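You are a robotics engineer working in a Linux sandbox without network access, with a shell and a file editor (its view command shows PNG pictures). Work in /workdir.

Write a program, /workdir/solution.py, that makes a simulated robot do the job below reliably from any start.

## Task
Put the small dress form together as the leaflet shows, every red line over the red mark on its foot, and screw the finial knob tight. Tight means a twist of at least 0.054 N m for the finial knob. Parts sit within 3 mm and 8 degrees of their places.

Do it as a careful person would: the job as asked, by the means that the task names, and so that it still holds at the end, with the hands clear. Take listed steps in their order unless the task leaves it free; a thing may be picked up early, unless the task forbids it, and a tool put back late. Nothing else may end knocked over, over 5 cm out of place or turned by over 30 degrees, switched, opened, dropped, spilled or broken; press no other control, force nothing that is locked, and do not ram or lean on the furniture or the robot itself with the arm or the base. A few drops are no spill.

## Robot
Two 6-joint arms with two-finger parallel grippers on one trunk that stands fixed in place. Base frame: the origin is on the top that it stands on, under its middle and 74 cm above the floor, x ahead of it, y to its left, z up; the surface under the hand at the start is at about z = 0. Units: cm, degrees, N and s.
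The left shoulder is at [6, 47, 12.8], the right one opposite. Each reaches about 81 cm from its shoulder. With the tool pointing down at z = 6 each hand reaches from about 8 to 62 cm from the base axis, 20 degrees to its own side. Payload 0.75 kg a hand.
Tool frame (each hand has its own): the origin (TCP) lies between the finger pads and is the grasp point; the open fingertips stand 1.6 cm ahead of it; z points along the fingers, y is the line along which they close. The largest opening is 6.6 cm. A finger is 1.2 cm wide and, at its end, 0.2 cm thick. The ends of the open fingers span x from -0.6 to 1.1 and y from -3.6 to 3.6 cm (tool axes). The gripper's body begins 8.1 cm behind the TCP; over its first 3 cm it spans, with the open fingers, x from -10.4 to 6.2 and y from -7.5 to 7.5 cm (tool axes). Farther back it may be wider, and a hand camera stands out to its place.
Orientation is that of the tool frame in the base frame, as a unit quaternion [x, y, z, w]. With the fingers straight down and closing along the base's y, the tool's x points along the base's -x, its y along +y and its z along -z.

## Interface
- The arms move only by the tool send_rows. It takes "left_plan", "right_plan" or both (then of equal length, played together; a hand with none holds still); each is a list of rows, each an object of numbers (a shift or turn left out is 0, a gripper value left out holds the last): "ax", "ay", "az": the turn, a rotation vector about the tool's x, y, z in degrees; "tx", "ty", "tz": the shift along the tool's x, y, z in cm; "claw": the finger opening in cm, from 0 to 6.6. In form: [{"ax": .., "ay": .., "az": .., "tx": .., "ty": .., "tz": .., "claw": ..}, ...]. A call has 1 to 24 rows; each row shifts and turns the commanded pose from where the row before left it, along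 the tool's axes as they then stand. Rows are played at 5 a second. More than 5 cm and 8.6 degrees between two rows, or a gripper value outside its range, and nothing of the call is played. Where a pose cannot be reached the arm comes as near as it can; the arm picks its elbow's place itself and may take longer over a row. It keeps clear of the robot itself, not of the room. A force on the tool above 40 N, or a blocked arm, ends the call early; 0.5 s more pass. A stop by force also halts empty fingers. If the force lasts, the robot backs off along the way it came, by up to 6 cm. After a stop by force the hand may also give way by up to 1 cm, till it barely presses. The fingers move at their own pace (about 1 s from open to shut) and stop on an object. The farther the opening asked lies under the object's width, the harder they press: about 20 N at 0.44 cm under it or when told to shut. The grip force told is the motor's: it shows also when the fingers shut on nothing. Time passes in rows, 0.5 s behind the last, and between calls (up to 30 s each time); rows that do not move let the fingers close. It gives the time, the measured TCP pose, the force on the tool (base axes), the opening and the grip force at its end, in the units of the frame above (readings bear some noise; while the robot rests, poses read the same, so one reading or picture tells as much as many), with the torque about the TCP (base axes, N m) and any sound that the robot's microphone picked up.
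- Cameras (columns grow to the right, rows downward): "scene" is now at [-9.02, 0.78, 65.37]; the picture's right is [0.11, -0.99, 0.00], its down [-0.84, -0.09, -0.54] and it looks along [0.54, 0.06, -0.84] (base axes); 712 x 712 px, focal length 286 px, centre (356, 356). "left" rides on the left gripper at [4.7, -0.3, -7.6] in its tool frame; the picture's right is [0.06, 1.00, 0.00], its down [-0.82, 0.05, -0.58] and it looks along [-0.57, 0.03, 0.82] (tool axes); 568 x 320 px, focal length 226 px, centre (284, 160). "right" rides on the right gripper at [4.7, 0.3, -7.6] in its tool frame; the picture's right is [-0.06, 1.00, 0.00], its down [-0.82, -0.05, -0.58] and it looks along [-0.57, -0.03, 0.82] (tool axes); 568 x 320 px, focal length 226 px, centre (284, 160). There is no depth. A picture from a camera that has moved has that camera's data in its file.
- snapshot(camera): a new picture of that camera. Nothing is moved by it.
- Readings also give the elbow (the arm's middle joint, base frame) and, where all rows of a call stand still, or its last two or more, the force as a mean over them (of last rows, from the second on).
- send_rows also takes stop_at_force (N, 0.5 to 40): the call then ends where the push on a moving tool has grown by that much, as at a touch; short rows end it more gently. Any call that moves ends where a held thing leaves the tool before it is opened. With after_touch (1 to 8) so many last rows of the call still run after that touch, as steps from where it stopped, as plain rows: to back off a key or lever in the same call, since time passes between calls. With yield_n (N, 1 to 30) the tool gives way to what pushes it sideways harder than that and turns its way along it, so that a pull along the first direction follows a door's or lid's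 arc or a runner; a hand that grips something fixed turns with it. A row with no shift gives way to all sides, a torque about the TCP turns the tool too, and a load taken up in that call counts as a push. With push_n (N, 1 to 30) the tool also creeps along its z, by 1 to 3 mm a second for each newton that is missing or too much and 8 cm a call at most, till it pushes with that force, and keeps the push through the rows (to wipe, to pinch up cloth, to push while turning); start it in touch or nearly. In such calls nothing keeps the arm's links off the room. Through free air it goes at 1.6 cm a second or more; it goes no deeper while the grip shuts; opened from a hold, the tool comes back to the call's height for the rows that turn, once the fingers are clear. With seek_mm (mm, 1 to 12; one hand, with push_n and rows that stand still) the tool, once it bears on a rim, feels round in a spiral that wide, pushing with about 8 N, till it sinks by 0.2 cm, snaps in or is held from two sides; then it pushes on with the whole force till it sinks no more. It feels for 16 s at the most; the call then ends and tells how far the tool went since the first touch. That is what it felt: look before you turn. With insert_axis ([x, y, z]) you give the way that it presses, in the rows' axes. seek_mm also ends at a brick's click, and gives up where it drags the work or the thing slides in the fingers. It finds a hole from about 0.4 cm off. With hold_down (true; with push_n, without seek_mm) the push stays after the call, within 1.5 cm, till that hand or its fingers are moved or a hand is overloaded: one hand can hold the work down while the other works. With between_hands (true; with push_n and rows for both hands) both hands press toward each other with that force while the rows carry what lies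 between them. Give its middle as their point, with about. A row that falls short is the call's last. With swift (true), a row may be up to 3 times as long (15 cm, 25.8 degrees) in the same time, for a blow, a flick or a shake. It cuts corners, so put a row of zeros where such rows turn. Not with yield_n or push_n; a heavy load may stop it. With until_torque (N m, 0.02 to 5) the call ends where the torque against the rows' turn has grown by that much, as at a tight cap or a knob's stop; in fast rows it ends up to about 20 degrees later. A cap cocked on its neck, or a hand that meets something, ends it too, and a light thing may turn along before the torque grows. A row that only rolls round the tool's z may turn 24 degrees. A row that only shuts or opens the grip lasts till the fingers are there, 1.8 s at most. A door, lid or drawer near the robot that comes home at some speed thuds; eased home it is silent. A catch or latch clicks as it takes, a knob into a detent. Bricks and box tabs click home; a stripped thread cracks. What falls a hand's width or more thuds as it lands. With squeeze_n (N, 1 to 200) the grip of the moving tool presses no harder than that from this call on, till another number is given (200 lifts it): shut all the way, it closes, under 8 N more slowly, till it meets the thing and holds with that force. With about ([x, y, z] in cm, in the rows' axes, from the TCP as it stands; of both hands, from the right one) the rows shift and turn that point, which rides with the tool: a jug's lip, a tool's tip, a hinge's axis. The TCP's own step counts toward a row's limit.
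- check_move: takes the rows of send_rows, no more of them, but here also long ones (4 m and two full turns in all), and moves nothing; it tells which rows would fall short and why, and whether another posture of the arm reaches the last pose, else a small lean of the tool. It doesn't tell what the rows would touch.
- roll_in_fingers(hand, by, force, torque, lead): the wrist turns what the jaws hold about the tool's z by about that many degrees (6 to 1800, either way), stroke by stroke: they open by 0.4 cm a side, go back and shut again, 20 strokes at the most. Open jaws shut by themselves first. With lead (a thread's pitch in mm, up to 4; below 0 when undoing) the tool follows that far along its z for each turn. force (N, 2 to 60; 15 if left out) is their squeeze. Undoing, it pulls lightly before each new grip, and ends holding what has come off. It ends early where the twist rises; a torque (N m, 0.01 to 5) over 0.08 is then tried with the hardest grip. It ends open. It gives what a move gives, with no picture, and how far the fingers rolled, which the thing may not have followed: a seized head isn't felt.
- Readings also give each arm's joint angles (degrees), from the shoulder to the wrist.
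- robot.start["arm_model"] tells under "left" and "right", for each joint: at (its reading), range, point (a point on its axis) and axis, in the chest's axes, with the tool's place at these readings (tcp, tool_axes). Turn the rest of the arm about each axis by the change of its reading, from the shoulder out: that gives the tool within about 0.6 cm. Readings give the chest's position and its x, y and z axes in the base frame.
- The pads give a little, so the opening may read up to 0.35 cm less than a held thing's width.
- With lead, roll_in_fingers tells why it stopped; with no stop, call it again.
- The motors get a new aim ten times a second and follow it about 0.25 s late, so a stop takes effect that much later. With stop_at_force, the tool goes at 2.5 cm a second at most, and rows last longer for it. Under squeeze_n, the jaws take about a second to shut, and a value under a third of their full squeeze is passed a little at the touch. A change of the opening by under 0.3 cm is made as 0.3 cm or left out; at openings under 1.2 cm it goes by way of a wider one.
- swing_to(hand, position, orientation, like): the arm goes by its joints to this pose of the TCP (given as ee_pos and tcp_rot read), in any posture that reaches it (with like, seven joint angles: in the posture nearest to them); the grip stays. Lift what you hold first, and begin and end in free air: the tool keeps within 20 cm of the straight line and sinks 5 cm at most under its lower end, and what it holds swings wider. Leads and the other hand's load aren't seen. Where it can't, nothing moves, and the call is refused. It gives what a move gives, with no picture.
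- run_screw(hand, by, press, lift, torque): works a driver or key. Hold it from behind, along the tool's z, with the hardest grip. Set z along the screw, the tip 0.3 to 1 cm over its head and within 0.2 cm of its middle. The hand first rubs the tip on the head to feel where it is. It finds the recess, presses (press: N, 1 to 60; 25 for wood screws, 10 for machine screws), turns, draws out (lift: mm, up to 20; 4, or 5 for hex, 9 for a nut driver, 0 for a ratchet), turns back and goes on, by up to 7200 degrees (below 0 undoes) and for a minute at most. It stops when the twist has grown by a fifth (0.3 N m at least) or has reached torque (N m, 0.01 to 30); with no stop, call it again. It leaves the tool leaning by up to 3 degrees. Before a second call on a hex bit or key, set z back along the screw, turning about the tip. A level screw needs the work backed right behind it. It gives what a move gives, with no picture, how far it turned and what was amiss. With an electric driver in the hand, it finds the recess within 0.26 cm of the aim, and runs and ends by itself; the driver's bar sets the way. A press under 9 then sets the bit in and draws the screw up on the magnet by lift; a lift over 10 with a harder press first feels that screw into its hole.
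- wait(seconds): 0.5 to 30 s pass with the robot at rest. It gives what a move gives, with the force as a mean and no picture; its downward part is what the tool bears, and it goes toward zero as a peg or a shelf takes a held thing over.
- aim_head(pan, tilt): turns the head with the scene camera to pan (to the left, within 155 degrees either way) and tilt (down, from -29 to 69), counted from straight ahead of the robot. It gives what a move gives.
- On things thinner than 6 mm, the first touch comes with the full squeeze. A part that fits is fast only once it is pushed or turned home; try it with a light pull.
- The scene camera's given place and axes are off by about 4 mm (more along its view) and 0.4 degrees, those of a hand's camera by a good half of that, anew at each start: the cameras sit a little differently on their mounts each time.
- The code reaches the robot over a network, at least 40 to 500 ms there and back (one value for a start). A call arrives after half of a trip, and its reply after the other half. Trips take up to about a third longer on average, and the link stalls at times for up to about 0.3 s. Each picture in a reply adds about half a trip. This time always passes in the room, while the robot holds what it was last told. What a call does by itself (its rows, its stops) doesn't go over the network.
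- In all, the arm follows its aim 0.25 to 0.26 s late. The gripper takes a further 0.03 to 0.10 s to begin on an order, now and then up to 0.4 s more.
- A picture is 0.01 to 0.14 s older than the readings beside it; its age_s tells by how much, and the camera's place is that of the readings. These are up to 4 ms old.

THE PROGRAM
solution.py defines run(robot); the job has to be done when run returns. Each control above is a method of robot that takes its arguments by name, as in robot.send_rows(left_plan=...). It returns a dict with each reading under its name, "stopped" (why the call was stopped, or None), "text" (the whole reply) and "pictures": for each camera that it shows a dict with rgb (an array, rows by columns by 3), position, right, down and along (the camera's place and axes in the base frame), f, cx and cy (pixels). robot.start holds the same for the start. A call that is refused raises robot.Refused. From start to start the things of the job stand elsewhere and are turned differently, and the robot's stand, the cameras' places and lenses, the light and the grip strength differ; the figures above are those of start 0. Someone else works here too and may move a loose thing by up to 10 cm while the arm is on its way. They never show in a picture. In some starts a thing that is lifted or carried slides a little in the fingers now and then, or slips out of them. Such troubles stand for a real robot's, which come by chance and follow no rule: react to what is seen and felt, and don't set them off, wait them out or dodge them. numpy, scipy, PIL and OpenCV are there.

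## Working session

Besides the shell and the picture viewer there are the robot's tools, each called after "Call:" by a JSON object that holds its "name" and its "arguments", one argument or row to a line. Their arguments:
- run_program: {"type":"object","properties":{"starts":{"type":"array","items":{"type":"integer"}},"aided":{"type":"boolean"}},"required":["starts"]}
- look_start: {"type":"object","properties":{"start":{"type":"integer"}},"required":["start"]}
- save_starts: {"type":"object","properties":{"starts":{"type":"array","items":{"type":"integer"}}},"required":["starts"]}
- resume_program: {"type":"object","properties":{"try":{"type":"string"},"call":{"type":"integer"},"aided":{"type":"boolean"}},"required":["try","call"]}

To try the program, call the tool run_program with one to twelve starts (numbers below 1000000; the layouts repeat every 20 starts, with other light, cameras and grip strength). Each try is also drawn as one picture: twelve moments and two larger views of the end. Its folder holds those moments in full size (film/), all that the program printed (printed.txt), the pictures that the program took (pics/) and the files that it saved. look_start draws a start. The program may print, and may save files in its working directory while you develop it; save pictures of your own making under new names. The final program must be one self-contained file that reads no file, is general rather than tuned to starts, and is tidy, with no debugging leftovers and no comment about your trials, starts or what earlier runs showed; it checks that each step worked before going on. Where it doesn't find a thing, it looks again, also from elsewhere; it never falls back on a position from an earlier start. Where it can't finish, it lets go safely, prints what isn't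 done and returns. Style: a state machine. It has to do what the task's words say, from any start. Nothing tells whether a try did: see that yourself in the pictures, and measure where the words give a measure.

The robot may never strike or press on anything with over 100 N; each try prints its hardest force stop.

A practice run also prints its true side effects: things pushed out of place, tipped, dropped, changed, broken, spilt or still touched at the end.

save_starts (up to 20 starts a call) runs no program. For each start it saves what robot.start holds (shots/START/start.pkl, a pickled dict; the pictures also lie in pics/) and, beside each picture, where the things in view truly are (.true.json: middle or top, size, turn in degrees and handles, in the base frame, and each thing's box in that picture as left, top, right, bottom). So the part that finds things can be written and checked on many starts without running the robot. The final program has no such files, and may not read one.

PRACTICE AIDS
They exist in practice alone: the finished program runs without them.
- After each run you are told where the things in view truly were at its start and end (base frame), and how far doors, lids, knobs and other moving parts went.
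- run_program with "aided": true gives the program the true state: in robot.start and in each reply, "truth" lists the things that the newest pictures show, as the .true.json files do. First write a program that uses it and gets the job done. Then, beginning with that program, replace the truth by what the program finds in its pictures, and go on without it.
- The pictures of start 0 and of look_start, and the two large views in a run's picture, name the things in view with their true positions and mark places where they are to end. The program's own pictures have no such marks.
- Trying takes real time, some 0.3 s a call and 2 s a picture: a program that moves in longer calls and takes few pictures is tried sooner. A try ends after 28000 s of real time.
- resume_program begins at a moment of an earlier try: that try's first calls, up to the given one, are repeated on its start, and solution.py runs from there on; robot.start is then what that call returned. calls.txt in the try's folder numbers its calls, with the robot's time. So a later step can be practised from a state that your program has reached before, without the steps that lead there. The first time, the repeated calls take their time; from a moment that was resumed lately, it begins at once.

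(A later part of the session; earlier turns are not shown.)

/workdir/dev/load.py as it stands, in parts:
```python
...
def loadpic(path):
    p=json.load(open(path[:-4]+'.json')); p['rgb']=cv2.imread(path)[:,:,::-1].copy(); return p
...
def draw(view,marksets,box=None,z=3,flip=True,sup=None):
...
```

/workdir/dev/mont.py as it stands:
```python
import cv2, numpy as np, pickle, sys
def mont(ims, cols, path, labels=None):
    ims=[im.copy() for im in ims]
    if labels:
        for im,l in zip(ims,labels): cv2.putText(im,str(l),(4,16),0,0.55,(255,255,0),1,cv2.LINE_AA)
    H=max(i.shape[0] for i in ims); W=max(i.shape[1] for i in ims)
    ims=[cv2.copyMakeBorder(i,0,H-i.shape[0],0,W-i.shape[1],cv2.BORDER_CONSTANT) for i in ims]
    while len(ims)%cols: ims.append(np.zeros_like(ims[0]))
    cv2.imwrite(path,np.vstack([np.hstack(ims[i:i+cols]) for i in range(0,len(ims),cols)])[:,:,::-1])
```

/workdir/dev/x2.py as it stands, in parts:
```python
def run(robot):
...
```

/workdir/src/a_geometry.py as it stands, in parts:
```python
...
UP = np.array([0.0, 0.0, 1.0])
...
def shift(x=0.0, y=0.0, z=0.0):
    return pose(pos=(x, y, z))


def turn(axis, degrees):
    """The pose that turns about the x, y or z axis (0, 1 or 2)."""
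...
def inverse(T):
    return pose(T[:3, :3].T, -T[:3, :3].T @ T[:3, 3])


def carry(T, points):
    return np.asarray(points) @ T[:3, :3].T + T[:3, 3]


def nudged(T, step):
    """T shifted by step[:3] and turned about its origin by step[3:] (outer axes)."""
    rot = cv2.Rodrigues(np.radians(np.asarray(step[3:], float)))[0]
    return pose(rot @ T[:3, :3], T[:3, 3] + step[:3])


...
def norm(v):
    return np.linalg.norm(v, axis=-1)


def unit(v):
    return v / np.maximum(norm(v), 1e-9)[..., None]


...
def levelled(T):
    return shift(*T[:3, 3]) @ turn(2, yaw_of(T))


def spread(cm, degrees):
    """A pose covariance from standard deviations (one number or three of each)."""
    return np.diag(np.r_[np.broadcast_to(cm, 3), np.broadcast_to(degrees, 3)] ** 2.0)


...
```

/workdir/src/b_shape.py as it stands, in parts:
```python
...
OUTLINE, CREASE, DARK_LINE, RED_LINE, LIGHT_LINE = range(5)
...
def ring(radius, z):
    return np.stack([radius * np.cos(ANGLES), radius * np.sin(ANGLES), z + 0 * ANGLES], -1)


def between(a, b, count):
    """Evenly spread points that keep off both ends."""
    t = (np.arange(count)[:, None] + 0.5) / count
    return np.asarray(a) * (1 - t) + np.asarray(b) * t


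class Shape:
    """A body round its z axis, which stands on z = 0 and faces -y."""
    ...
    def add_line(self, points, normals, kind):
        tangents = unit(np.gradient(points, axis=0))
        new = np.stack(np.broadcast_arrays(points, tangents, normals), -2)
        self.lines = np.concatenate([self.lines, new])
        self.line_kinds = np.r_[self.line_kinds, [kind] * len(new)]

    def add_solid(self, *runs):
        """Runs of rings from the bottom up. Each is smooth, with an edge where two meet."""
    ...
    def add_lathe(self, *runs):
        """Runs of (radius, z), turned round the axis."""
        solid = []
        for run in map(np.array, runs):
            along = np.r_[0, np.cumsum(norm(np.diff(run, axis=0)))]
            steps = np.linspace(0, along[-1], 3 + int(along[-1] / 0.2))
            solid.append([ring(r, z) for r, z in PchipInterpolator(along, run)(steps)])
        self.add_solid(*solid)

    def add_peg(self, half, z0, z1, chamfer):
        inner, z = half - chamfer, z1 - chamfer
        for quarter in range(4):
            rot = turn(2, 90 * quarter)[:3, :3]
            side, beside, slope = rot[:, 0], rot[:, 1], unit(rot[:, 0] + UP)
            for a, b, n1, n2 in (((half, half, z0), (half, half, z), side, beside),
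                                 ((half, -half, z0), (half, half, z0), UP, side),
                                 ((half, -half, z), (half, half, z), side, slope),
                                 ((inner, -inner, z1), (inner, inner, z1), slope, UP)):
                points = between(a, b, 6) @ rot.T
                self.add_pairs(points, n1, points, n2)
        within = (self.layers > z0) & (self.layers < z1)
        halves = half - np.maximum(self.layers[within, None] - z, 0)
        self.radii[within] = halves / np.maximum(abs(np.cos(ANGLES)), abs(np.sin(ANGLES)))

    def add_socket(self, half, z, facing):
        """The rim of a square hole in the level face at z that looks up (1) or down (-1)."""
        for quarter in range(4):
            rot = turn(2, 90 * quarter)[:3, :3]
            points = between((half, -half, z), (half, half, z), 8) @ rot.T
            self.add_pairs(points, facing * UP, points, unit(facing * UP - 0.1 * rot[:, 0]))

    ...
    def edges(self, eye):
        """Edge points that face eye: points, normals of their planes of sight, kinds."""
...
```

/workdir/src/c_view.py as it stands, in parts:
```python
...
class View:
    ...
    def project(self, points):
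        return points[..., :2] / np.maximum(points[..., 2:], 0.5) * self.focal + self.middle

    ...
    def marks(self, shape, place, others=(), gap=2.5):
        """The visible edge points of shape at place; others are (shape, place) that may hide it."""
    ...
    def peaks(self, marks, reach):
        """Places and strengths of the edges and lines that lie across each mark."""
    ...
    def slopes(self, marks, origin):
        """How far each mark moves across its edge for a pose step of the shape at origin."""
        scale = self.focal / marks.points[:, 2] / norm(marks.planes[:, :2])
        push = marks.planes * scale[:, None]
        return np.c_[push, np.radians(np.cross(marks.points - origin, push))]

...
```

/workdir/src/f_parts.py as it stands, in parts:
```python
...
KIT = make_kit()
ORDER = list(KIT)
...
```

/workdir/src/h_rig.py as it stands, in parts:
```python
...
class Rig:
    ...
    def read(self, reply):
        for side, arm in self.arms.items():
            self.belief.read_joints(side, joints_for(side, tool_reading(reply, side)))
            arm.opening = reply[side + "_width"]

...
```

Call:
{"name": "run_program", "arguments": {
  "starts": [0,5],
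  "aided": true
}}

```text
start 0: the program ran to its end; ended at 409 s after 172 calls; force stops 0; side effects: none; picture: runs/009_start0/film.png
truly, at the start (base frame, cm): dress form foot middle [39.1, 4.0, 2.3], turned -92.0 degrees; turned column middle [23.2, 3.9, 4.8], turned -149.0 degrees; hem cage middle [27.1, -8.7, 3.0], turned -32.0 degrees; hip section middle [38.9, -11.5, 3.5], turned 109.0 degrees; waist section middle [51.7, 32.7, 3.2], turned 19.0 degrees; bust section middle [46.0, 18.3, 3.6], turned -106.0 degrees; shoulder section middle [24.5, -22.5, 3.2], turned 169.0 degrees; neck section middle [41.5, 36.9, 2.5], turned 89.0 degrees; finial knob middle [34.4, -30.5, 2.2], turned 118.0 degrees; dress form work board middle [36.1, 4.1, 0.5], turned -92.0 degrees; dress form leaflet middle [65.5, 4.1, 13.3], turned -91.0 degrees
truly, at the end (base frame, cm): dress form foot middle [39.1, 4.0, 2.3], turned -92.0 degrees; turned column middle [23.2, 3.9, 4.8], turned -149.0 degrees; hem cage middle [27.1, -8.7, 3.0], turned -32.0 degrees; hip section middle [38.9, -11.5, 3.5], turned 109.0 degrees; waist section middle [51.7, 32.7, 3.2], turned 19.0 degrees; bust section middle [36.5, 25.8, 3.5], turned 0.0 degrees; shoulder section middle [24.5, -22.5, 3.2], turned 169.0 degrees; neck section middle [41.5, 36.9, 2.5], turned 89.0 degrees; finial knob middle [34.4, -30.5, 2.2], turned 118.0 degrees; dress form work board middle [36.1, 4.1, 0.5], turned -92.0 degrees; dress form leaflet middle [65.5, 4.1, 13.3], turned -91.0 degrees
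 -0.11]
  [93] l neck n=138 share=0.74 moved=[-0.02 -0.04  0.01  0.   -0.03 -0.06]
  [95] l neck n=142 share=0.74 moved=[ 0.   -0.01  0.   -0.04 -0.03  0.01]
  [98] r foot n=145 share=0.81 moved=[-0.01  0.06  0.02 -0.2   0.01 -0.07]
  [100] r column n=177 share=0.82 moved=[-0.01  0.01  0.03 -0.03  0.01  0.05]
  [102] r column n=174 share=0.78 moved=[0.01 0.   0.02 0.01 0.09 0.06]
  [104] r column n=159 share=0.84 moved=[ 0.02  0.02  0.02 -0.01  0.09  0.09]
  [106] r column n=173 share=0.82 moved=[ 0.01  0.02 -0.   -0.13  0.02  0.09]
  [109] r hem cage n=221 share=0.59 moved=[ 0.11  0.09  0.05 -0.12 -0.13  0.98]
  [111] r hem cage n=228 share=0.59 moved=[ 0.05  0.05  0.01 -0.01 -0.08  0.49]
  [114] r hem cage n=221 share=0.48 moved=[ 0.    0.04 -0.02 -0.   -0.04  0.08]
  [117] r hem cage n=223 share=0.64 moved=[ 0.    0.05 -0.    0.05 -0.09 -0.26]
  [119] r hem cage n=200 share=0.66 moved=[-0.05  0.01 -0.    0.05 -0.02 -0.08]
  [122] r hem cage n=193 share=0.60 moved=[ 0.03 -0.01 -0.01 -0.   -0.04 -0.09]
  [124] r hip n=183 share=0.68 moved=[-0.    0.02  0.01 -0.01 -0.03 -0.06]
  [127] r hip n=179 share=0.75 moved=[-0.01  0.02  0.    0.19  0.07  0.  ]
  [131] r shoulder n=156 share=0.75 moved=[-0.08 -0.14  0.   -0.33 -0.11 -0.19]
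  [133] r shoulder n=185 share=0.79 moved=[ 0.02 -0.06  0.02  0.18 -0.1   0.13]
  [136] r shoulder n=199 share=0.82 moved=[ 0.   -0.02  0.02  0.19  0.02  0.04]
  [139] r shoulder n=164 share=0.70 moved=[ 0.    0.    0.    0.01  0.03 -0.05]
  [141] r shoulder n=178 share=0.65 moved=[-0.01 -0.    0.    0.02  0.21 -0.03]
  [143] r shoulder n=194 share=0.74 moved=[-0.03 -0.   -0.03 -0.18  0.02  0.12]
  [145] r shoulder n=154 share=0.62 moved=[ 0.   -0.01  0.01 -0.06  0.05  0.05]
  [147] r shoulder n=210 share=0.66 moved=[-0.   -0.02 -0.   -0.05 -0.04  0.09]
  [151] r shoulder n=207 share=0.74 moved=[ 0.03 -0.04  0.   -0.13 -0.04  0.06]
  [153] r shoulder n=189 share=0.79 moved=[ 0.04 -0.02 -0.01 -0.11 -0.03 -0.  ]
  [156] r knob n=105 share=0.88 moved=[-0.02  0.11 -0.02  0.    0.06  0.  ]
  [158] r knob n=97 share=0.84 moved=[-0.    0.01 -0.    0.09  0.03 -0.01]
  [160] r knob n=103 share=0.70 moved=[-0.01 -0.01  0.   -0.06 -0.02  0.01]
  [162] r knob n=111 share=0.86 moved=[-0.   -0.01  0.    0.08  0.02 -0.01]
  [164] r knob n=100 share=0.79 moved=[ 0.   -0.    0.    0.04  0.04  0.01]
  [168] r knob n=102 share=0.82 moved=[-0.   -0.01  0.01 -0.01  0.01 -0.01]
  [170] r knob n=111 share=0.87 moved=[ 0.02 -0.01 -0.01  0.02 -0.04  0.01]

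start 5: the program ran to its end; ended at 435 s after 182 calls; force stops 0; side effects: none; picture: runs/009_start5/film.png
truly, at the start (base frame, cm): dress form foot middle [36.0, 6.1, 2.3], turned 176.0 degrees; turned column middle [25.1, -8.6, 4.8], turned 69.0 degrees; hem cage middle [26.6, 18.5, 3.0], turned 164.0 degrees; hip section middle [49.5, -11.9, 3.5], turned -94.0 degrees; waist section middle [36.3, 41.4, 3.2], turned 66.0 degrees; bust section middle [43.5, 18.5, 3.6], turned 57.0 degrees; shoulder section middle [27.9, -25.3, 3.2], turned -8.0 degrees; neck section middle [51.5, 36.2, 2.5], turned 170.0 degrees; finial knob middle [36.5, -17.2, 2.2], turned -162.0 degrees; dress form work board middle [37.0, 8.5, 0.5], turned -89.0 degrees; dress form leaflet middle [65.3, 7.1, 13.3], turned -89.0 degrees
truly, at the end (base frame, cm): dress form foot middle [36.0, 6.1, 2.3], turned 176.0 degrees; turned column middle [25.1, -8.6, 4.8], turned 69.0 degrees; hem cage middle [26.6, 18.5, 3.0], turned 164.0 degrees; hip section middle [49.5, -11.9, 3.5], turned -94.0 degrees; waist section middle [36.3, 41.4, 3.2], turned 66.0 degrees; bust section middle [43.5, 18.5, 3.6], turned 57.0 degrees; shoulder section middle [27.9, -25.3, 3.2], turned -8.0 degrees; neck section middle [51.5, 36.2, 2.5], turned 170.0 degrees; finial knob middle [36.5, -17.2, 2.2], turned -162.0 degrees; dress form work board middle [37.0, 8.5, 0.5], turned -89.0 degrees; dress form leaflet middle [65.3, 7.1, 13.3], turned -89.0 degrees
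0.01 -0.04  0.07 -0.04]
  [101] l neck n=132 share=0.70 moved=[ 0.   -0.    0.   -0.01 -0.04  0.02]
  [103] l neck n=132 share=0.79 moved=[-0.   -0.03 -0.01  0.   -0.01 -0.05]
  [107] r foot n=99 share=0.73 moved=[-0.06  0.04 -0.17 -0.24  0.11  0.38]
  [110] r foot n=153 share=0.82 moved=[-0.02  0.04  0.01 -0.24  0.06  0.02]
  [113] r foot n=97 share=0.68 moved=[-0.02  0.01  0.    0.07 -0.1   0.07]
  [115] r foot n=128 share=0.65 moved=[-0.03  0.01  0.01 -0.12 -0.01  0.  ]
  [118] r column n=167 share=0.83 moved=[-0.   -0.    0.01 -0.04  0.01  0.03]
  [120] r column n=149 share=0.78 moved=[-0.01 -0.01  0.    0.01  0.1   0.16]
  [123] r column n=173 share=0.83 moved=[ 0.   -0.02  0.   -0.03  0.02  0.34]
  [126] r column n=155 share=0.78 moved=[-0.   -0.01 -0.01 -0.   -0.04 -0.01]
  [128] r column n=148 share=0.76 moved=[ 0.01 -0.   -0.    0.    0.05  0.02]
  [130] r column n=176 share=0.82 moved=[ 0.02 -0.    0.   -0.06 -0.09  0.01]
  [132] r column n=146 share=0.81 moved=[-0.    0.01 -0.01  0.01 -0.03  0.02]
  [136] r column n=156 share=0.81 moved=[-0.    0.    0.01 -0.01  0.03 -0.03]
  [138] r column n=172 share=0.84 moved=[ 0.01  0.   -0.01  0.01 -0.03 -0.02]
  [140] r hip n=192 share=0.89 moved=[ 0.    0.01  0.01 -0.02 -0.07  0.04]
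  [143] r hip n=205 share=0.85 moved=[-0.    0.    0.   -0.13 -0.   -0.01]
  [145] r hip n=166 share=0.80 moved=[-0.    0.03  0.    0.09 -0.05  0.11]
  [148] r hip n=233 share=0.84 moved=[ 0.01 -0.01 -0.01  0.02  0.06 -0.03]
  [150] r shoulder n=157 share=0.78 moved=[ 0.26  0.17 -0.    0.19 -0.08  0.55]
  [153] r shoulder n=232 share=0.85 moved=[-0.04  0.02 -0.01  0.17  0.02 -0.23]
  [155] r shoulder n=188 share=0.82 moved=[-0.    0.    0.02 -0.12  0.13 -0.07]
  [157] r shoulder n=188 share=0.78 moved=[-0.03 -0.    0.02 -0.06  0.05 -0.08]
  [159] r shoulder n=174 share=0.81 moved=[-0.05  0.   -0.02  0.1  -0.05 -0.07]
  [161] r shoulder n=157 share=0.76 moved=[ 0.01 -0.02  0.03  0.04  0.05 -0.06]
  [165] r shoulder n=191 share=0.75 moved=[ 0.01 -0.03 -0.   -0.02 -0.01 -0.01]
  [167] r shoulder n=187 share=0.87 moved=[ 0.03 -0.01 -0.01 -0.   -0.02  0.02]
  [170] r knob n=105 share=0.91 moved=[ 0.13 -0.   -0.01  0.05  0.09  0.01]
  [172] r knob n=100 share=0.87 moved=[-0.01 -0.01  0.   -0.04 -0.06  0.  ]
  [174] r knob n=108 share=0.86 moved=[-0.   -0.02  0.01 -0.    0.06 -0.01]
  [178] r knob n=108 share=0.89 moved=[-0.   -0.    0.01  0.02  0.02 -0.01]
  [180] r knob n=105 share=0.90 moved=[ 0.   -0.01  0.    0.05 -0.02 -0.02]
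```

```bash
cd /workdir; head -50 runs/009_start0/printed.txt | cut -c1-150; python - <<'P'
import pickle
log=pickle.load(open('/workdir/runs/009_start0/log.pkl','rb'))
last=None
for i,(c,kw,r) in enumerate(log):
    for t in r.get('truth',[]) or []:
        if 'bust' in t['name'] and t!=last: print(i+1,c,t); last=t
P
```

```text
[2 1s] fingers True [ 4.47 -0.45 -7.3 ]
[5 2s] fingers True [ 4.92  0.34 -7.86]
  [12] l foot n=147 share=0.80 moved=[-0.22 -0.07 -0.04 -0.04 -0.02  0.2 ]
  [15] l foot n=168 share=0.87 moved=[ 0.07  0.09  0.01  0.12  0.07 -0.49]
  [18] l column n=170 share=0.81 moved=[-0.17  0.1   0.    0.06  0.09  0.19]
  [21] l column n=152 share=0.73 moved=[-0.02  0.   -0.02 -0.01  0.03  0.15]
  [23] l column n=127 share=0.79 moved=[-0.04 -0.05 -0.03  0.1  -0.06  0.04]
  [25] l column n=168 share=0.81 moved=[ 0.03  0.   -0.01  0.13 -0.08 -0.05]
  [27] l column n=149 share=0.69 moved=[ 0.02 -0.02 -0.   -0.09  0.15 -0.31]
  [31] l column n=136 share=0.79 moved=[ 0.04 -0.03 -0.02  0.01 -0.   -0.1 ]
  [34] l column n=174 share=0.83 moved=[ 0.04  0.01  0.01 -0.04 -0.02  0.02]
  [37] l hem cage n=224 share=0.54 moved=[-0.22 -0.06 -0.07 -0.12  0.1  -0.33]
  [39] l hip n=203 share=0.79 moved=[ 0.02  0.15  0.02 -0.19 -0.03 -0.11]
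  [41] l hip n=188 share=0.76 moved=[ 0.    0.    0.    0.06 -0.11  0.09]
  [43] l hip n=210 share=0.82 moved=[ 0.03 -0.01 -0.01  0.11 -0.08 -0.01]
  [45] l waist n=199 share=0.67 moved=[-0.05 -0.14  0.01 -0.19 -0.3  -0.57]
  [47] l waist n=202 share=0.57 moved=[-0.    0.02 -0.01  0.12  0.   -0.02]
  [49] l waist n=223 share=0.81 moved=[-0.03  0.02 -0.03  0.06  0.26  0.17]
  [51] l waist n=226 share=0.75 moved=[-0.03  0.05 -0.04  0.07  0.09  0.05]
  [54] l waist n=222 share=0.84 moved=[-0.04  0.03  0.   -0.13  0.19  0.08]
  [56] l waist n=204 share=0.75 moved=[ 0.02  0.03  0.03 -0.21 -0.    0.02]
  [58] l waist n=214 share=0.78 moved=[ 0.02 -0.    0.01 -0.11 -0.06 -0.01]
  [60] l waist n=230 share=0.79 moved=[ 0.01 -0.03 -0.   -0.02  0.02 -0.06]
  [63] l bust n=219 share=0.06 moved=[ 0.29  0.42 -0.02 -0.    0.13 -2.69]
  [65] l bust n=162 share=0.12 moved=[-0.15  0.22 -0.1  -0.06  0.23  0.43]
  [67] l bust n=209 share=0.14 moved=[-0.68 -0.05  0.02  0.97 -0.23  2.85]
  [70] l bust n=218 share=0.08 moved=[ 0.32  0.86 -0.02 -0.16 -0.05  0.42]
  [72] l bust n=175 share=0.08 moved=[-0.29  0.15  0.02 -0.18 -0.03  3.32]
  [74] l bust n=213 share=0.10 moved=[-0.68 -0.42  0.04 -0.25  0.11 -0.6 ]
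  [77] l bust n=206 share=0.12 moved=[-0.52 -0.74 -0.04  0.27 -0.07 -4.87]
  [80] l neck n=123 share=0.72 moved=[-0.04  0.05 -0.04 -0.2  -0.06  0.05]
  [82] l neck n=123 share=0.79 moved=[-0.05  0.04 -0.01  0.06  0.09  0.02]
  [84] l neck n=135 share=0.71 moved=[-0.08  0.01 -0.01  0.07  0.05  0.  ]
  [86] l neck n=129 share=0.82 moved=[-0.06  0.01  0.    0.04 -0.03  0.07]
  [89] l neck n=134 share=0.72 moved=[-0.03 -0.02  0.01 -0.07  0.09  0.05]
  [91] l neck n=129 share=0.70 moved=[-0.04 -0.02 -0.    0.05  0.03 -0.11]
  [93] l neck n=138 share=0.74 moved=[-0.02 -0.04  0.01  0.   -0.03 -0.06]
  [95] l neck n=142 share=0.74 moved=[ 0.   -0.01  0.   -0.04 -0.03  0.01]
  [98] r foot n=145 share=0.81 moved=[-0.01  0.06  0.02 -0.2   0.01 -0.07]
  [100] r column n=177 share=0.82 moved=[-0.01  0.01  0.03 -0.03  0.01  0.05]
  [102] r column n=174 share=0.78 moved=[0.01 0.   0.02 0.01 0.09 0.06]
  [104] r column n=159 share=0.84 moved=[ 0.02  0.02  0.02 -0.01  0.09  0.09]
  [106] r column n=173 share=0.82 moved=[ 0.01  0.02 -0.   -0.13  0.02  0.09]
  [109] r hem cage n=221 share=0.59 moved=[ 0.11  0.09  0.05 -0.12 -0.13  0.98]
  [111] r hem cage n=228 share=0.59 moved=[ 0.05  0.05  0.01 -0.01 -0.08  0.49]
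  [114] r hem cage n=221 share=0.48 moved=[ 0.    0.04 -0.02 -0.   -0.04  0.08]
  [117] r hem cage n=223 share=0.64 moved=[ 0.    0.05 -0.    0.05 -0.09 -0.26]
  [119] r hem cage n=200 share=0.66 moved=[-0.05  0.01 -0.    0.05 -0.02 -0.08]
  [122] r hem cage n=193 share=0.60 moved=[ 0.03 -0.01 -0.01 -0.   -0.04 -0.09]
  [124] r hip n=183 share=0.68 moved=[-0.    0.02  0.01 -0.01 -0.03 -0.06]
1 swing_to {'name': 'bust section', 'centre': [46.0, 18.3, 3.6], 'size': [7.3, 5.4, 5.4], 'yaw': -106.0, 'tilt': 0, 'foot_top_z': [0.9, 6.3]}
11 send_rows {'name': 'bust section', 'centre': [43.9, 25.1, 3.6], 'size': [7.3, 5.4, 5.4], 'yaw': -107.0, 'tilt': 0, 'foot_top_z': [0.9, 6.3]}
71 send_rows {'name': 'bust section', 'centre': [42.8, 24.9, 3.6], 'size': [7.3, 5.4, 5.4], 'yaw': -98.0, 'tilt': 0, 'foot_top_z': [0.9, 6.3]}
73 send_rows {'name': 'bust section', 'centre': [39.1, 22.1, 3.7], 'size': [7.3, 5.4, 5.4], 'yaw': -78.0, 'tilt': 3, 'foot_top_z': [0.8, 6.6]}
75 send_rows {'name': 'bust section', 'centre': [37.4, 19.7, 3.6], 'size': [7.3, 5.4, 5.4], 'yaw': -26.0, 'tilt': 1, 'foot_top_z': [0.8, 6.4]}
76 send_rows {'name': 'bust section', 'centre': [38.2, 18.7, 3.8], 'size': [7.3, 5.4, 5.4], 'yaw': -28.0, 'tilt': 9, 'foot_top_z': [0.6, 7.1]}
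78 send_rows {'name': 'bust section', 'centre': [34.9, 28.4, 3.5], 'size': [7.3, 5.4, 5.4], 'yaw': -2.0, 'tilt': 84, 'foot_top_z': [0.1, 6.8]}
81 send_rows {'name': 'bust section', 'centre': [36.1, 25.9, 3.5], 'size': [7.3, 5.4, 5.4], 'yaw': 10.0, 'tilt': 83, 'foot_top_z': [0.1, 6.8]}
83 send_rows {'name': 'bust section', 'centre': [36.5, 26.1, 3.5], 'size': [7.3, 5.4, 5.4], 'yaw': -2.0, 'tilt': 84, 'foot_top_z': [0.1, 6.8]}
85 send_rows {'name': 'bust section', 'centre': [36.5, 25.8, 3.5], 'size': [7.3, 5.4, 5.4], 'yaw': 0.0, 'tilt': 82, 'foot_top_z': [0.1, 6.9]}
87 send_rows {'name': 'bust section', 'centre': [36.5, 25.8, 3.5], 'size': [7.3, 5.4, 5.4], 'yaw': 0.0, 'tilt': 84, 'foot_top_z': [0.1, 6.8]}
```

View /workdir/runs/009_start0/film.png

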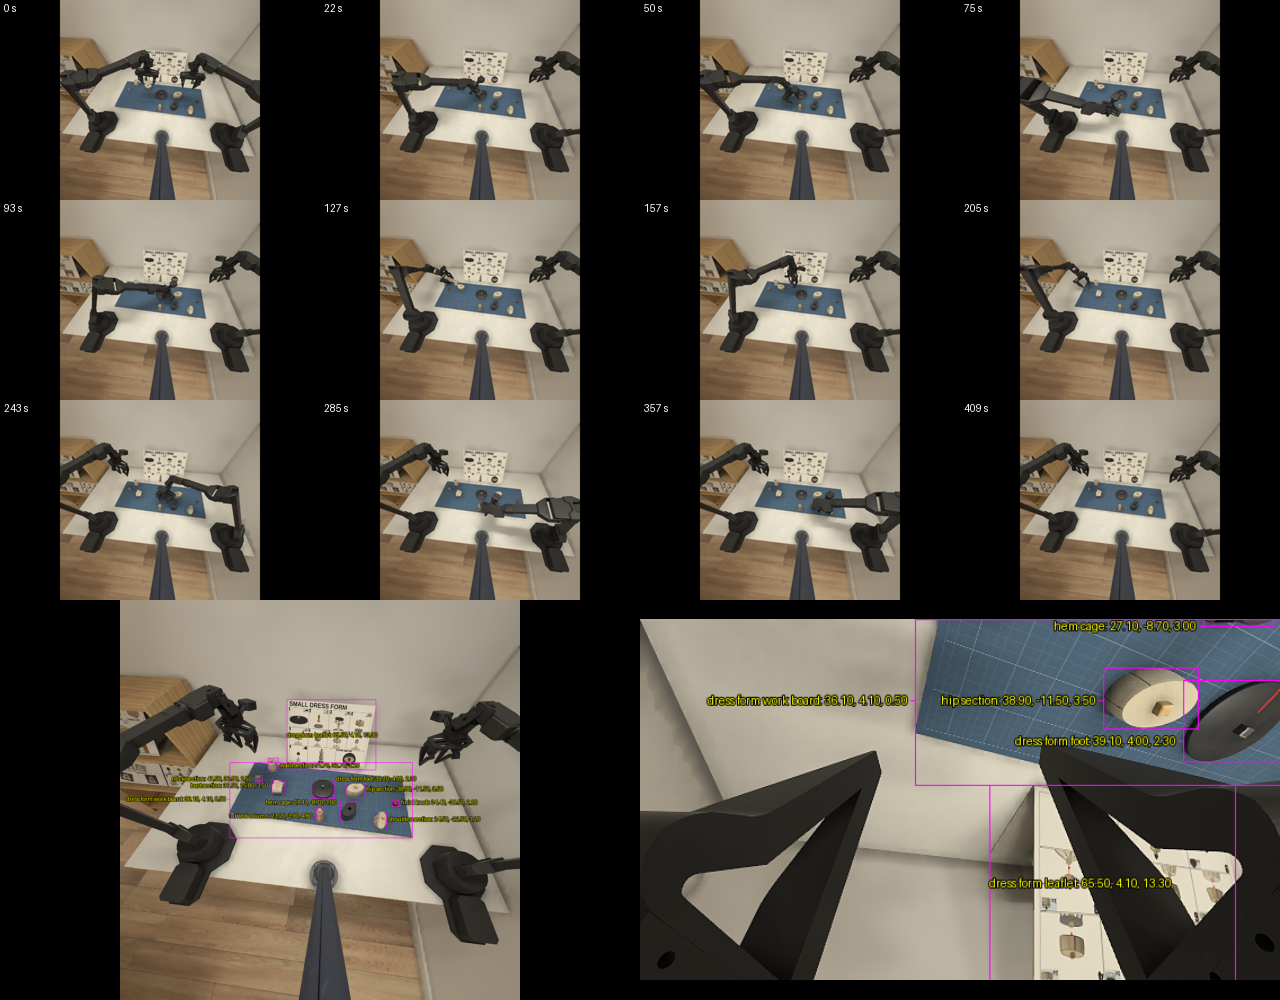

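```bash
cd /workdir; cat > dev/data2.py <<'P'
exec(open('/workdir/dev/load.py').read())
def load_views(run):
    d=glob.glob(f'/workdir/runs/{run}')[0]; rec,pl=pickle.load(open(d+'/views.pkl','rb')); out=[]
    for r in rec:
        v=View(loadpic(f"{d}/pics/{r['n']+OFF(d,r):03d}_{r['c']}.png"),r['gains']); v.covered=np.unpackbits(r['covered'])[:320*568].reshape(320,568); v.cam=r['cam']; v.name=r['name']; v.run=run; v.n=r['n']; v.places=pl; out.append(v)
    return out
def OFF(d,r): return 0
P
ls runs/009_start5/pics | head -24 | tr '\n' ' '; head -30 runs/009_start5/calls.txt | cut -c1-100; grep -n "share=0.[0-4]" runs/009_start5/printed.txt
```

```text
000_left.json 000_left.png 000_right.json 000_right.png 000_scene.json 000_scene.png 002_left.json 002_left.png 003_left.json 003_left.png 005_right.json 005_right.png 006_right.json 006_right.png 009_left.json 009_left.png 011_right.json 011_right.png 015_left.json 015_left.png 017_left.json 017_left.png 021_left.json 021_left.png 1 0.8 s swing_to
2 0.9 s snapshot
3 1.0 s snapshot
4 1.9 s swing_to
5 1.9 s snapshot
6 2.1 s snapshot
7 5.9 s send_rows
8 6.0 s snapshot
9 10.7 s send_rows
10 10.7 s snapshot
11 16.2 s send_rows
12 17.6 s send_rows
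13 17.6 s snapshot
14 21.1 s send_rows
15 21.2 s snapshot
16 26.8 s send_rows
17 30.6 s send_rows
18 30.6 s snapshot
19 36.5 s send_rows
20 39.0 s send_rows
21 39.1 s snapshot
22 44.6 s send_rows
23 46.4 s send_rows
24 46.5 s snapshot
25 50.3 s send_rows
26 50.4 s snapshot
27 56.0 s send_rows
28 57.7 s send_rows
29 57.8 s snapshot
30 61.2 s send_rows
19:  [52] l hem cage n=198 share=0.48 moved=[ 0.   -0.02 -0.02 -0.02  0.01 -0.01]
```

```bash
cd /workdir; cat > dev/data2.py <<'P'
exec(open('/workdir/dev/load.py').read())
def pic_files(d):
    snaps=[int(l.split()[0]) for l in open(d+'/calls.txt') if 'snapshot' in l]
    fs=[f for f in sorted(glob.glob(d+'/pics/*.png'),key=lambda f:int(os.path.basename(f).split('_')[0])) if not os.path.basename(f).startswith('000')]
    assert len(fs)==len(snaps),(len(fs),len(snaps))
    return dict(zip(snaps,fs))
def load_views(run):
    d=glob.glob(f'/workdir/runs/{run}')[0]; rec,pl=pickle.load(open(d+'/views.pkl','rb')); out=[]; fs=pic_files(d)
    for r in rec:
        p=loadpic(fs[r['n']]); v=View(p,r['gains']); v.raw=p['rgb']; v.covered=np.unpackbits(r['covered'])[:320*568].reshape(320,568); v.cam=r['cam']; v.name=r['name']; v.run=run; v.n=r['n']; v.places=pl; out.append(v)
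    return out
P
cat > /tmp/v1.py <<'P'
exec(open('/workdir/dev/data2.py').read())
V=load_views('009_start5')+load_views('009_start0')
ims=[]; lab=[]
for name,ns in (('column',2),('neck',2),('knob',2),('hem cage',2),('foot',1)):
    vs=[v for v in V if v.name==name]; vs.sort(key=lambda v:v.cam[2,3])
    for v in vs[:ns]:
        m=v.marks(KIT[name].shape,inverse(v.cam)@v.places[name]); uv=v.project(m.points); c=(uv.min(0)+uv.max(0))/2; r=(uv.max(0)-uv.min(0)).max()/2+6
        z=460/(2*r); M=np.array([[z,0,230-z*c[0]],[0,z,230-z*c[1]]])
        im=cv2.warpAffine((255*np.clip(v.raw/230,0,1)**.65).astype(np.uint8),M,(460,460),flags=cv2.INTER_CUBIC)
        for p in (uv*z+M[:,2])[::2]: cv2.circle(im,(int(round(p[0])),int(round(p[1]))),1,(0,255,0),-1)
        ims.append(np.ascontiguousarray(im[::-1,::-1])); lab.append(f'{v.run[-1]} {v.n} z={v.cam[2,3]:.1f}')
mont(ims,3,'/workdir/pics/a.png',lab)
P
python /tmp/v1.py
```

```text
(no output)
```

View /workdir/pics/a.png

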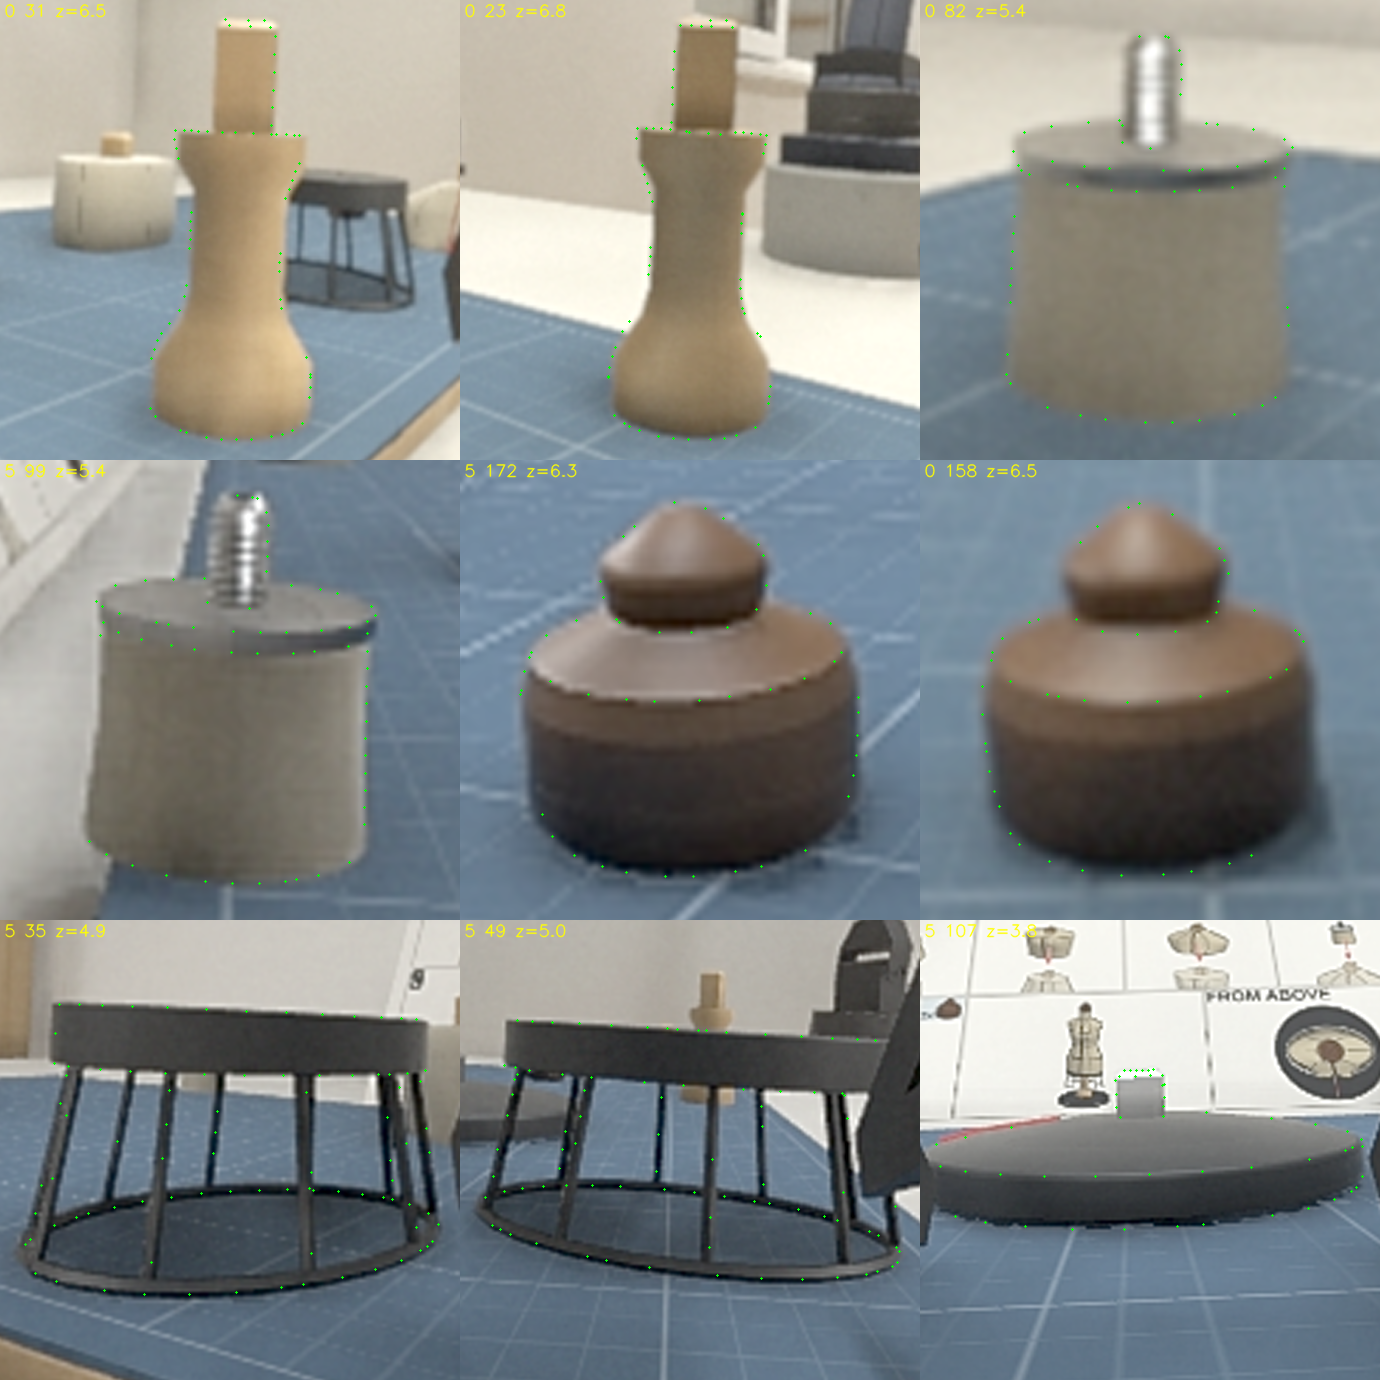

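```bash
cd /workdir; python - <<'P'
s=open('src/b_shape.py').read()
old=s[s.index("        solid = []\n        for run in map(np.array, runs):"):s.index("    def add_peg")]
new='''        solid = []
        for run in map(np.array, runs):
            legs = [np.linspace(a, b, 2 + int(norm(b - a) / 0.25), endpoint=False) for a, b in zip(run, run[1:])]
            solid.append([ring(r, z) for r, z in np.concatenate([*legs, run[-1:]])])
        self.add_solid(*solid)

'''
s=s.replace(old,new)
open('src/b_shape.py','w').write(s)
P
cat > dev/shapefit2.py <<'P'
exec(open('/workdir/dev/data2.py').read())
from scipy.spatial import cKDTree
A=lambda *a: np.array(a,float)
ALL=load_views('009_start5')+[v for v in load_views('009_start0') if v.name!='bust']
def views_of(name,maxd=19):
    out=[]
    for v in ALL:
        if v.run[-1]=='0' and name=='bust': continue
        c=carry(inverse(v.cam),v.places[name][:3,3]+[0,0,1.5])
        if c[2]<4 or norm(c)>maxd: continue
        uv=v.project(c)
        if 200<uv[0]<370 and 10<uv[1]<220: out.append(v)
    return out
def flat(P,free): return np.concatenate([np.atleast_1d(P[k]).astype(float).ravel() for k in free])
def unflat(P,free,x):
    Q=dict(P); i=0
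    for k in free:
        a=np.asarray(P[k],float); n=a.size; Q[k]=x[i:i+n].reshape(a.shape) if a.ndim else float(x[i]); i+=n
    return Q
def shapefit(names,make,P,free,iters=6,sig=None,w0=2.0,smooth=None,tag=None,kinds=None):
    """make(P) -> {name:shape}"""
    V=[(n,v) for n in names for v in views_of(n)]
    keys=sorted({(n,v.run) for n,v in V}); print(len(V),'views')
    x=np.r_[flat(P,free),np.zeros(3*len(keys))]; n=len(x)-3*len(keys); x0=x.copy()
    sg=np.r_[np.concatenate([np.broadcast_to((sig or {}).get(k,0.3),np.shape(P[k])).ravel() for k in free]),np.tile([.5,.5,5],len(keys))]
    cor=np.zeros((len(V),6)); Cp=np.linalg.inv(spread((.015,.015,.02),.1))
    def place(x,j):
        nm,v=V[j]; p=x[n+3*keys.index((nm,v.run)):][:3]; T=levelled(v.places[nm]); T[2,3]=.9
        return nudged(inverse(v.cam)@shift(p[0],p[1],0)@T@turn(2,p[2]),cor[j])
    def others(j):
        nm,v=V[j]; return [(KIT[k].shape,inverse(v.cam)@v.places[k]) for k in ORDER if k!=nm]
    for it,w in enumerate(np.geomspace(w0,0.7,iters)):
        S=make(unflat(P,free,x[:n])); TG=[]
        for j,(nm,v) in enumerate(V):
            m=v.marks(S[nm],place(x,j),others(j),gap=2); pl,st=v.peaks(m,2.5*w)
            ww=st*np.exp(-.5*(pl/w)**2); k=ww.argmax(1); i=np.arange(len(k))
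            TG.append((m,v.project(m.points)+pl[i,k][:,None]*m.across,ww[i,k],v.slopes(m,place(x,j)[:3,3])))
        def res(x,S=None):
            S=S or make(unflat(P,free,x[:n])); out=[]
            for j,((nm,v),(m,tg,ww,_)) in enumerate(zip(V,TG)):
                T=place(x,j); p,pl,kd=S[nm].edges(inverse(T)[:3,3]); p=carry(T,p); pl=pl@T[:3,:3].T
                k=cKDTree(np.c_[p,kd*5]).query(np.c_[m.points,m.kinds*5])[1]
                a=unit(pl[k,:2]); a=a*np.sign((a*m.across).sum(1))[:,None]
                out.append(((tg-v.project(p[k]))*a).sum(1))
            return np.concatenate(out)
        r=res(x,S); W=np.concatenate([t[2] for t in TG]); J=[]
        for i in range(len(x)):
            if sg[i]<1e-3: J.append(0*r); continue
            h=min(sg[i]*0.02,.004 if i<n and sg[i]<1 else .05); y=x.copy(); y[i]+=h; dr=res(y,S if i>=n else None)-r
            dr[abs(dr)>0.4]=0; J.append(dr/h)
        J=np.array(J).T; s2=1.0
        H=(J.T*W)@J/s2+np.diag(1/sg**2)*2; g=(J.T*W)@r/s2+(x-x0)/sg**2
        if smooth:
            D=smooth(P,free,len(x)); H+=D.T@D; g+=D.T@D@x
        o=0; back=[]
        for j,t in enumerate(TG):
            sl=slice(o,o+len(t[2])); o=sl.stop; K=-t[3]; Hv=np.linalg.inv((K.T*t[2])@K/s2+Cp); Bv=(J[sl].T*t[2])@K/s2; gv=(K.T*t[2])@r[sl]/s2+Cp@cor[j]
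            H-=Bv@Hv@Bv.T; g-=Bv@Hv@gv; back.append((Hv,Bv,gv))
        dx=-np.linalg.solve(H,g); x=x+dx
        for j,(Hv,Bv,gv) in enumerate(back): cor[j]-=Hv@(gv+Bv.T@dx)
        print(it,'rms',round(float(np.sqrt((W*r*r).sum()/W.sum())),3),'support',round(float(W.mean()),3),'cor',cor.std(0)*10,flush=True)
    Q=unflat(P,free,x[:n]); S=make(Q); ims=[]
    sel=np.unique(np.linspace(0,len(V)-1,12).astype(int))
    for j in sel:
        nm,v=V[j]; m=v.marks(S[nm],place(x,j),others(j)); pl,st=v.peaks(m,2); sup=(st*np.exp(-.5*(pl/.8)**2)).max(1)
        ims.append(draw(v,[m],z=340,sup=[sup]))
    mont(ims,4,f'/workdir/pics/fit_{tag or names[0]}.png',[V[i][1].run[-1]+' '+str(V[i][1].n) for i in sel])
    print({k:np.round(v,2).tolist() for k,v in Q.items()},'poses',x[n:])
    pickle.dump(Q,open(f'/workdir/dev/Q_{tag or names[0]}.pkl','wb'))
    return Q
P
cat > /tmp/g1.py <<'P'
exec(open('/workdir/dev/shapefit2.py').read())
def column(P):
    s=Shape(7.9); s.add_lathe(np.c_[P['r'],P['z']]); s.add_peg(P['half'],P['z'][-1],P['top'],P['ch']); return {'column':s}
def foot(P):
    s=Shape(2.9); p=np.c_[P['r'],P['z']]; s.add_lathe(p[:2],p[1:]); s.add_peg(P['half'],p[-1,1],P['top'],P['ch'])
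    r=np.linspace(P['m0'],P['m1'],12); z=P['ma']+(r-2.2)*P['mb']
    for sx in (1,-1): s.add_line(np.c_[0*r+sx*P['mw'],-r,z],UP,CREASE)
    return {'foot':s}
def neck(P):
    s=Shape(3.3); s.add_lathe([(P['r0'],0),(P['r1'],P['z1'])],[(P['r2'],P['z1']),(P['r2'],P['h'])])
    s.add_lathe([(P['rs'],P['h']),(P['rs'],P['top']-.1),(P['rs']-.1,P['top'])]); return {'neck':s}
def knob(P):
    s=Shape(2.7); p=np.c_[P['r'],P['z']]; s.add_lathe(p[:4],p[3:5],p[4:]); return {'knob':s}
def oval(a,b,z): return ring(1,z)*(a,b,1)
def cage(P):
    s=Shape(4.3); s.add_solid([oval(P['a'],P['b'],z) for z in np.linspace(P['z0'],P['h'],5)]); s.add_socket(P['half'],P['h'],1)
    s.add_line(oval(P['ah'],P['bh'],P['zh']),UP*0,DARK_LINE)
    for t in np.radians(np.arange(10)*36):
        s.add_line(between((P['ab']*np.cos(t),P['bb']*np.sin(t),.3),(P['ar']*np.cos(t),P['br']*np.sin(t),P['z0']),8),UP*0,DARK_LINE)
    return {'hem cage':s}
e=1e-4
for n in sys.argv[1:]:
    if n=='column': shapefit(['column'],column,dict(r=A(1.55,1.55,1.15,.95,.9,1.25,1.25),z=A(0,1.2,2.0,2.6,4.6,5.2,5.6),half=.6,top=7.8,ch=.12),['r','z','half','top','ch'],sig=dict(z=A(e,.2,.2,.2,.2,.2,.1),half=.05,top=.1,ch=.05),iters=7)
    if n=='foot': shapefit(['foot'],foot,dict(r=A(5.6,5.6,4.6,3.6,2.6,1.8,.9),z=A(0,.9,1.15,1.32,1.46,1.54,1.6),half=.6,top=2.8,ch=.12,m0=2.3,m1=5.1,ma=1.6,mb=-.17,mw=.13),['r','z','half','top','ch','ma','mb','mw'],sig=dict(r=A(.2,.2,e,e,e,e,e),z=A(e,.1,.1,.1,.1,.1,.05),half=.05,top=.1,ch=.05,mb=.05,mw=.05),iters=7)
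    if n=='neck': shapefit(['neck'],neck,dict(r0=1.35,r1=1.22,z1=2.0,r2=1.28,h=2.2,rs=.27,top=3.2),['r0','r1','z1','r2','h','rs','top'],sig=dict(z1=.1,h=.1,rs=.05,top=.1))
    if n=='knob': shapefit(['knob'],knob,dict(r=A(1.2,1.3,1.32,1.24,.56,.66,.62,.2,.05),z=A(0,.15,1.08,1.39,1.68,1.95,2.1,2.48,2.54)),['r','z'],sig=dict(r=.1,z=A(e,.05,.1,.1,.1,.1,.1,.1,.1)))
    if n=='cage': shapefit(['hem cage'],cage,dict(a=4.05,b=2.57,z0=3.2,h=4.2,half=.63,ah=4.5,bh=2.92,zh=.1,ab=4.5,bb=2.92,ar=3.92,br=2.45),['a','b','z0','h','half','ah','bh','zh','ab','bb','ar','br'],sig=dict(half=.1,zh=.05),tag='cage',w0=2.5)
P
export OMP_NUM_THREADS=1; (python /tmp/g1.py column neck knob > /tmp/o1.txt 2>&1 &  python /tmp/g1.py foot cage > /tmp/o2.txt 2>&1; wait); cat /tmp/o1.txt /tmp/o2.txt | grep -v "^[1-4] rms"
```

```text
24 views
0 rms 0.856 support 0.862 cor [0.12 0.07 0.08 0.25 0.16 0.45]
5 rms 0.322 support 0.857 cor [0.15 0.06 0.05 0.14 0.15 0.45]
6 rms 0.298 support 0.833 cor [0.15 0.06 0.05 0.13 0.15 0.43]
{'r': [1.59, 1.61, 1.07, 0.94, 0.94, 1.28, 1.31], 'z': [0.0, 0.99, 1.83, 2.45, 4.37, 4.99, 5.6], 'half': 0.6, 'top': 7.8, 'ch': 0.16} poses [-0.03  0.01  0.19  0.06  0.    0.15]
14 views
0 rms 0.643 support 0.876 cor [0.04 0.05 0.05 0.19 0.06 0.19]
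5 rms 0.294 support 0.784 cor [0.05 0.05 0.04 0.11 0.04 0.14]
{'r0': 1.34, 'r1': 1.22, 'z1': 2.01, 'r2': 1.3, 'h': 2.2, 'rs': 0.27, 'top': 3.2} poses [-0.    0.01 -1.35 -0.02  0.04  0.75]
12 views
0 rms 0.402 support 0.96 cor [0.04 0.04 0.05 0.05 0.02 0.04]
5 rms 0.217 support 0.908 cor [0.02 0.02 0.03 0.05 0.01 0.03]
{'r': [1.19, 1.3, 1.32, 1.24, 0.58, 0.66, 0.62, 0.24, 0.02], 'z': [0.0, 0.14, 1.1, 1.38, 1.71, 1.99, 2.13, 2.48, 2.57]} poses [ 0.   -0.   -1.53  0.   -0.   -1.81]
11 views
0 rms 1.019 support 0.802 cor [0.07 0.05 0.11 0.46 0.22 0.4 ]
5 rms 0.497 support 0.729 cor [0.09 0.1  0.09 0.48 0.07 0.29]
6 rms 0.445 support 0.683 cor [0.09 0.1  0.09 0.42 0.07 0.23]
{'r': [5.5, 5.55, 4.6, 3.6, 2.6, 1.8, 0.9], 'z': [0.0, 0.97, 1.11, 1.34, 1.51, 1.55, 1.67], 'half': 0.61, 'top': 2.79, 'ch': 0.17, 'm0': 2.3, 'm1': 5.1, 'ma': 1.62, 'mb': -0.14, 'mw': 0.16} poses [-0.05  0.02  0.19  0.02  0.03  0.52]
16 views
0 rms 0.89 support 0.794 cor [0.08 0.06 0.15 0.5  0.51 0.45]
5 rms 0.342 support 0.695 cor [0.1  0.05 0.05 0.32 0.25 0.26]
{'a': 4.05, 'b': 2.57, 'z0': 3.23, 'h': 4.17, 'half': 0.61, 'ah': 4.42, 'bh': 2.91, 'zh': 0.08, 'ab': 4.38, 'bb': 2.88, 'ar': 3.81, 'br': 2.34} poses [-0.03 -0.01 -0.04 -0.03 -0.   -0.02]
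```

```bash
cd /workdir; python -c "
import cv2,numpy as np
a=cv2.imread('pics/fit_foot.png'); b=cv2.imread('pics/fit_column.png'); c=cv2.imread('pics/fit_cage.png')
print(a.shape,b.shape,c.shape)
w=max(x.shape[1] for x in (a,b,c))
f=lambda x:np.pad(x,((0,0),(0,w-x.shape[1]),(0,0)))
cv2.imwrite('pics/a.png',np.vstack([f(a),f(b[:345]),f(c[:c.shape[0]//3])]))"
```

```text
(714, 1360, 3) (1020, 652, 3) (1020, 1360, 3)
```

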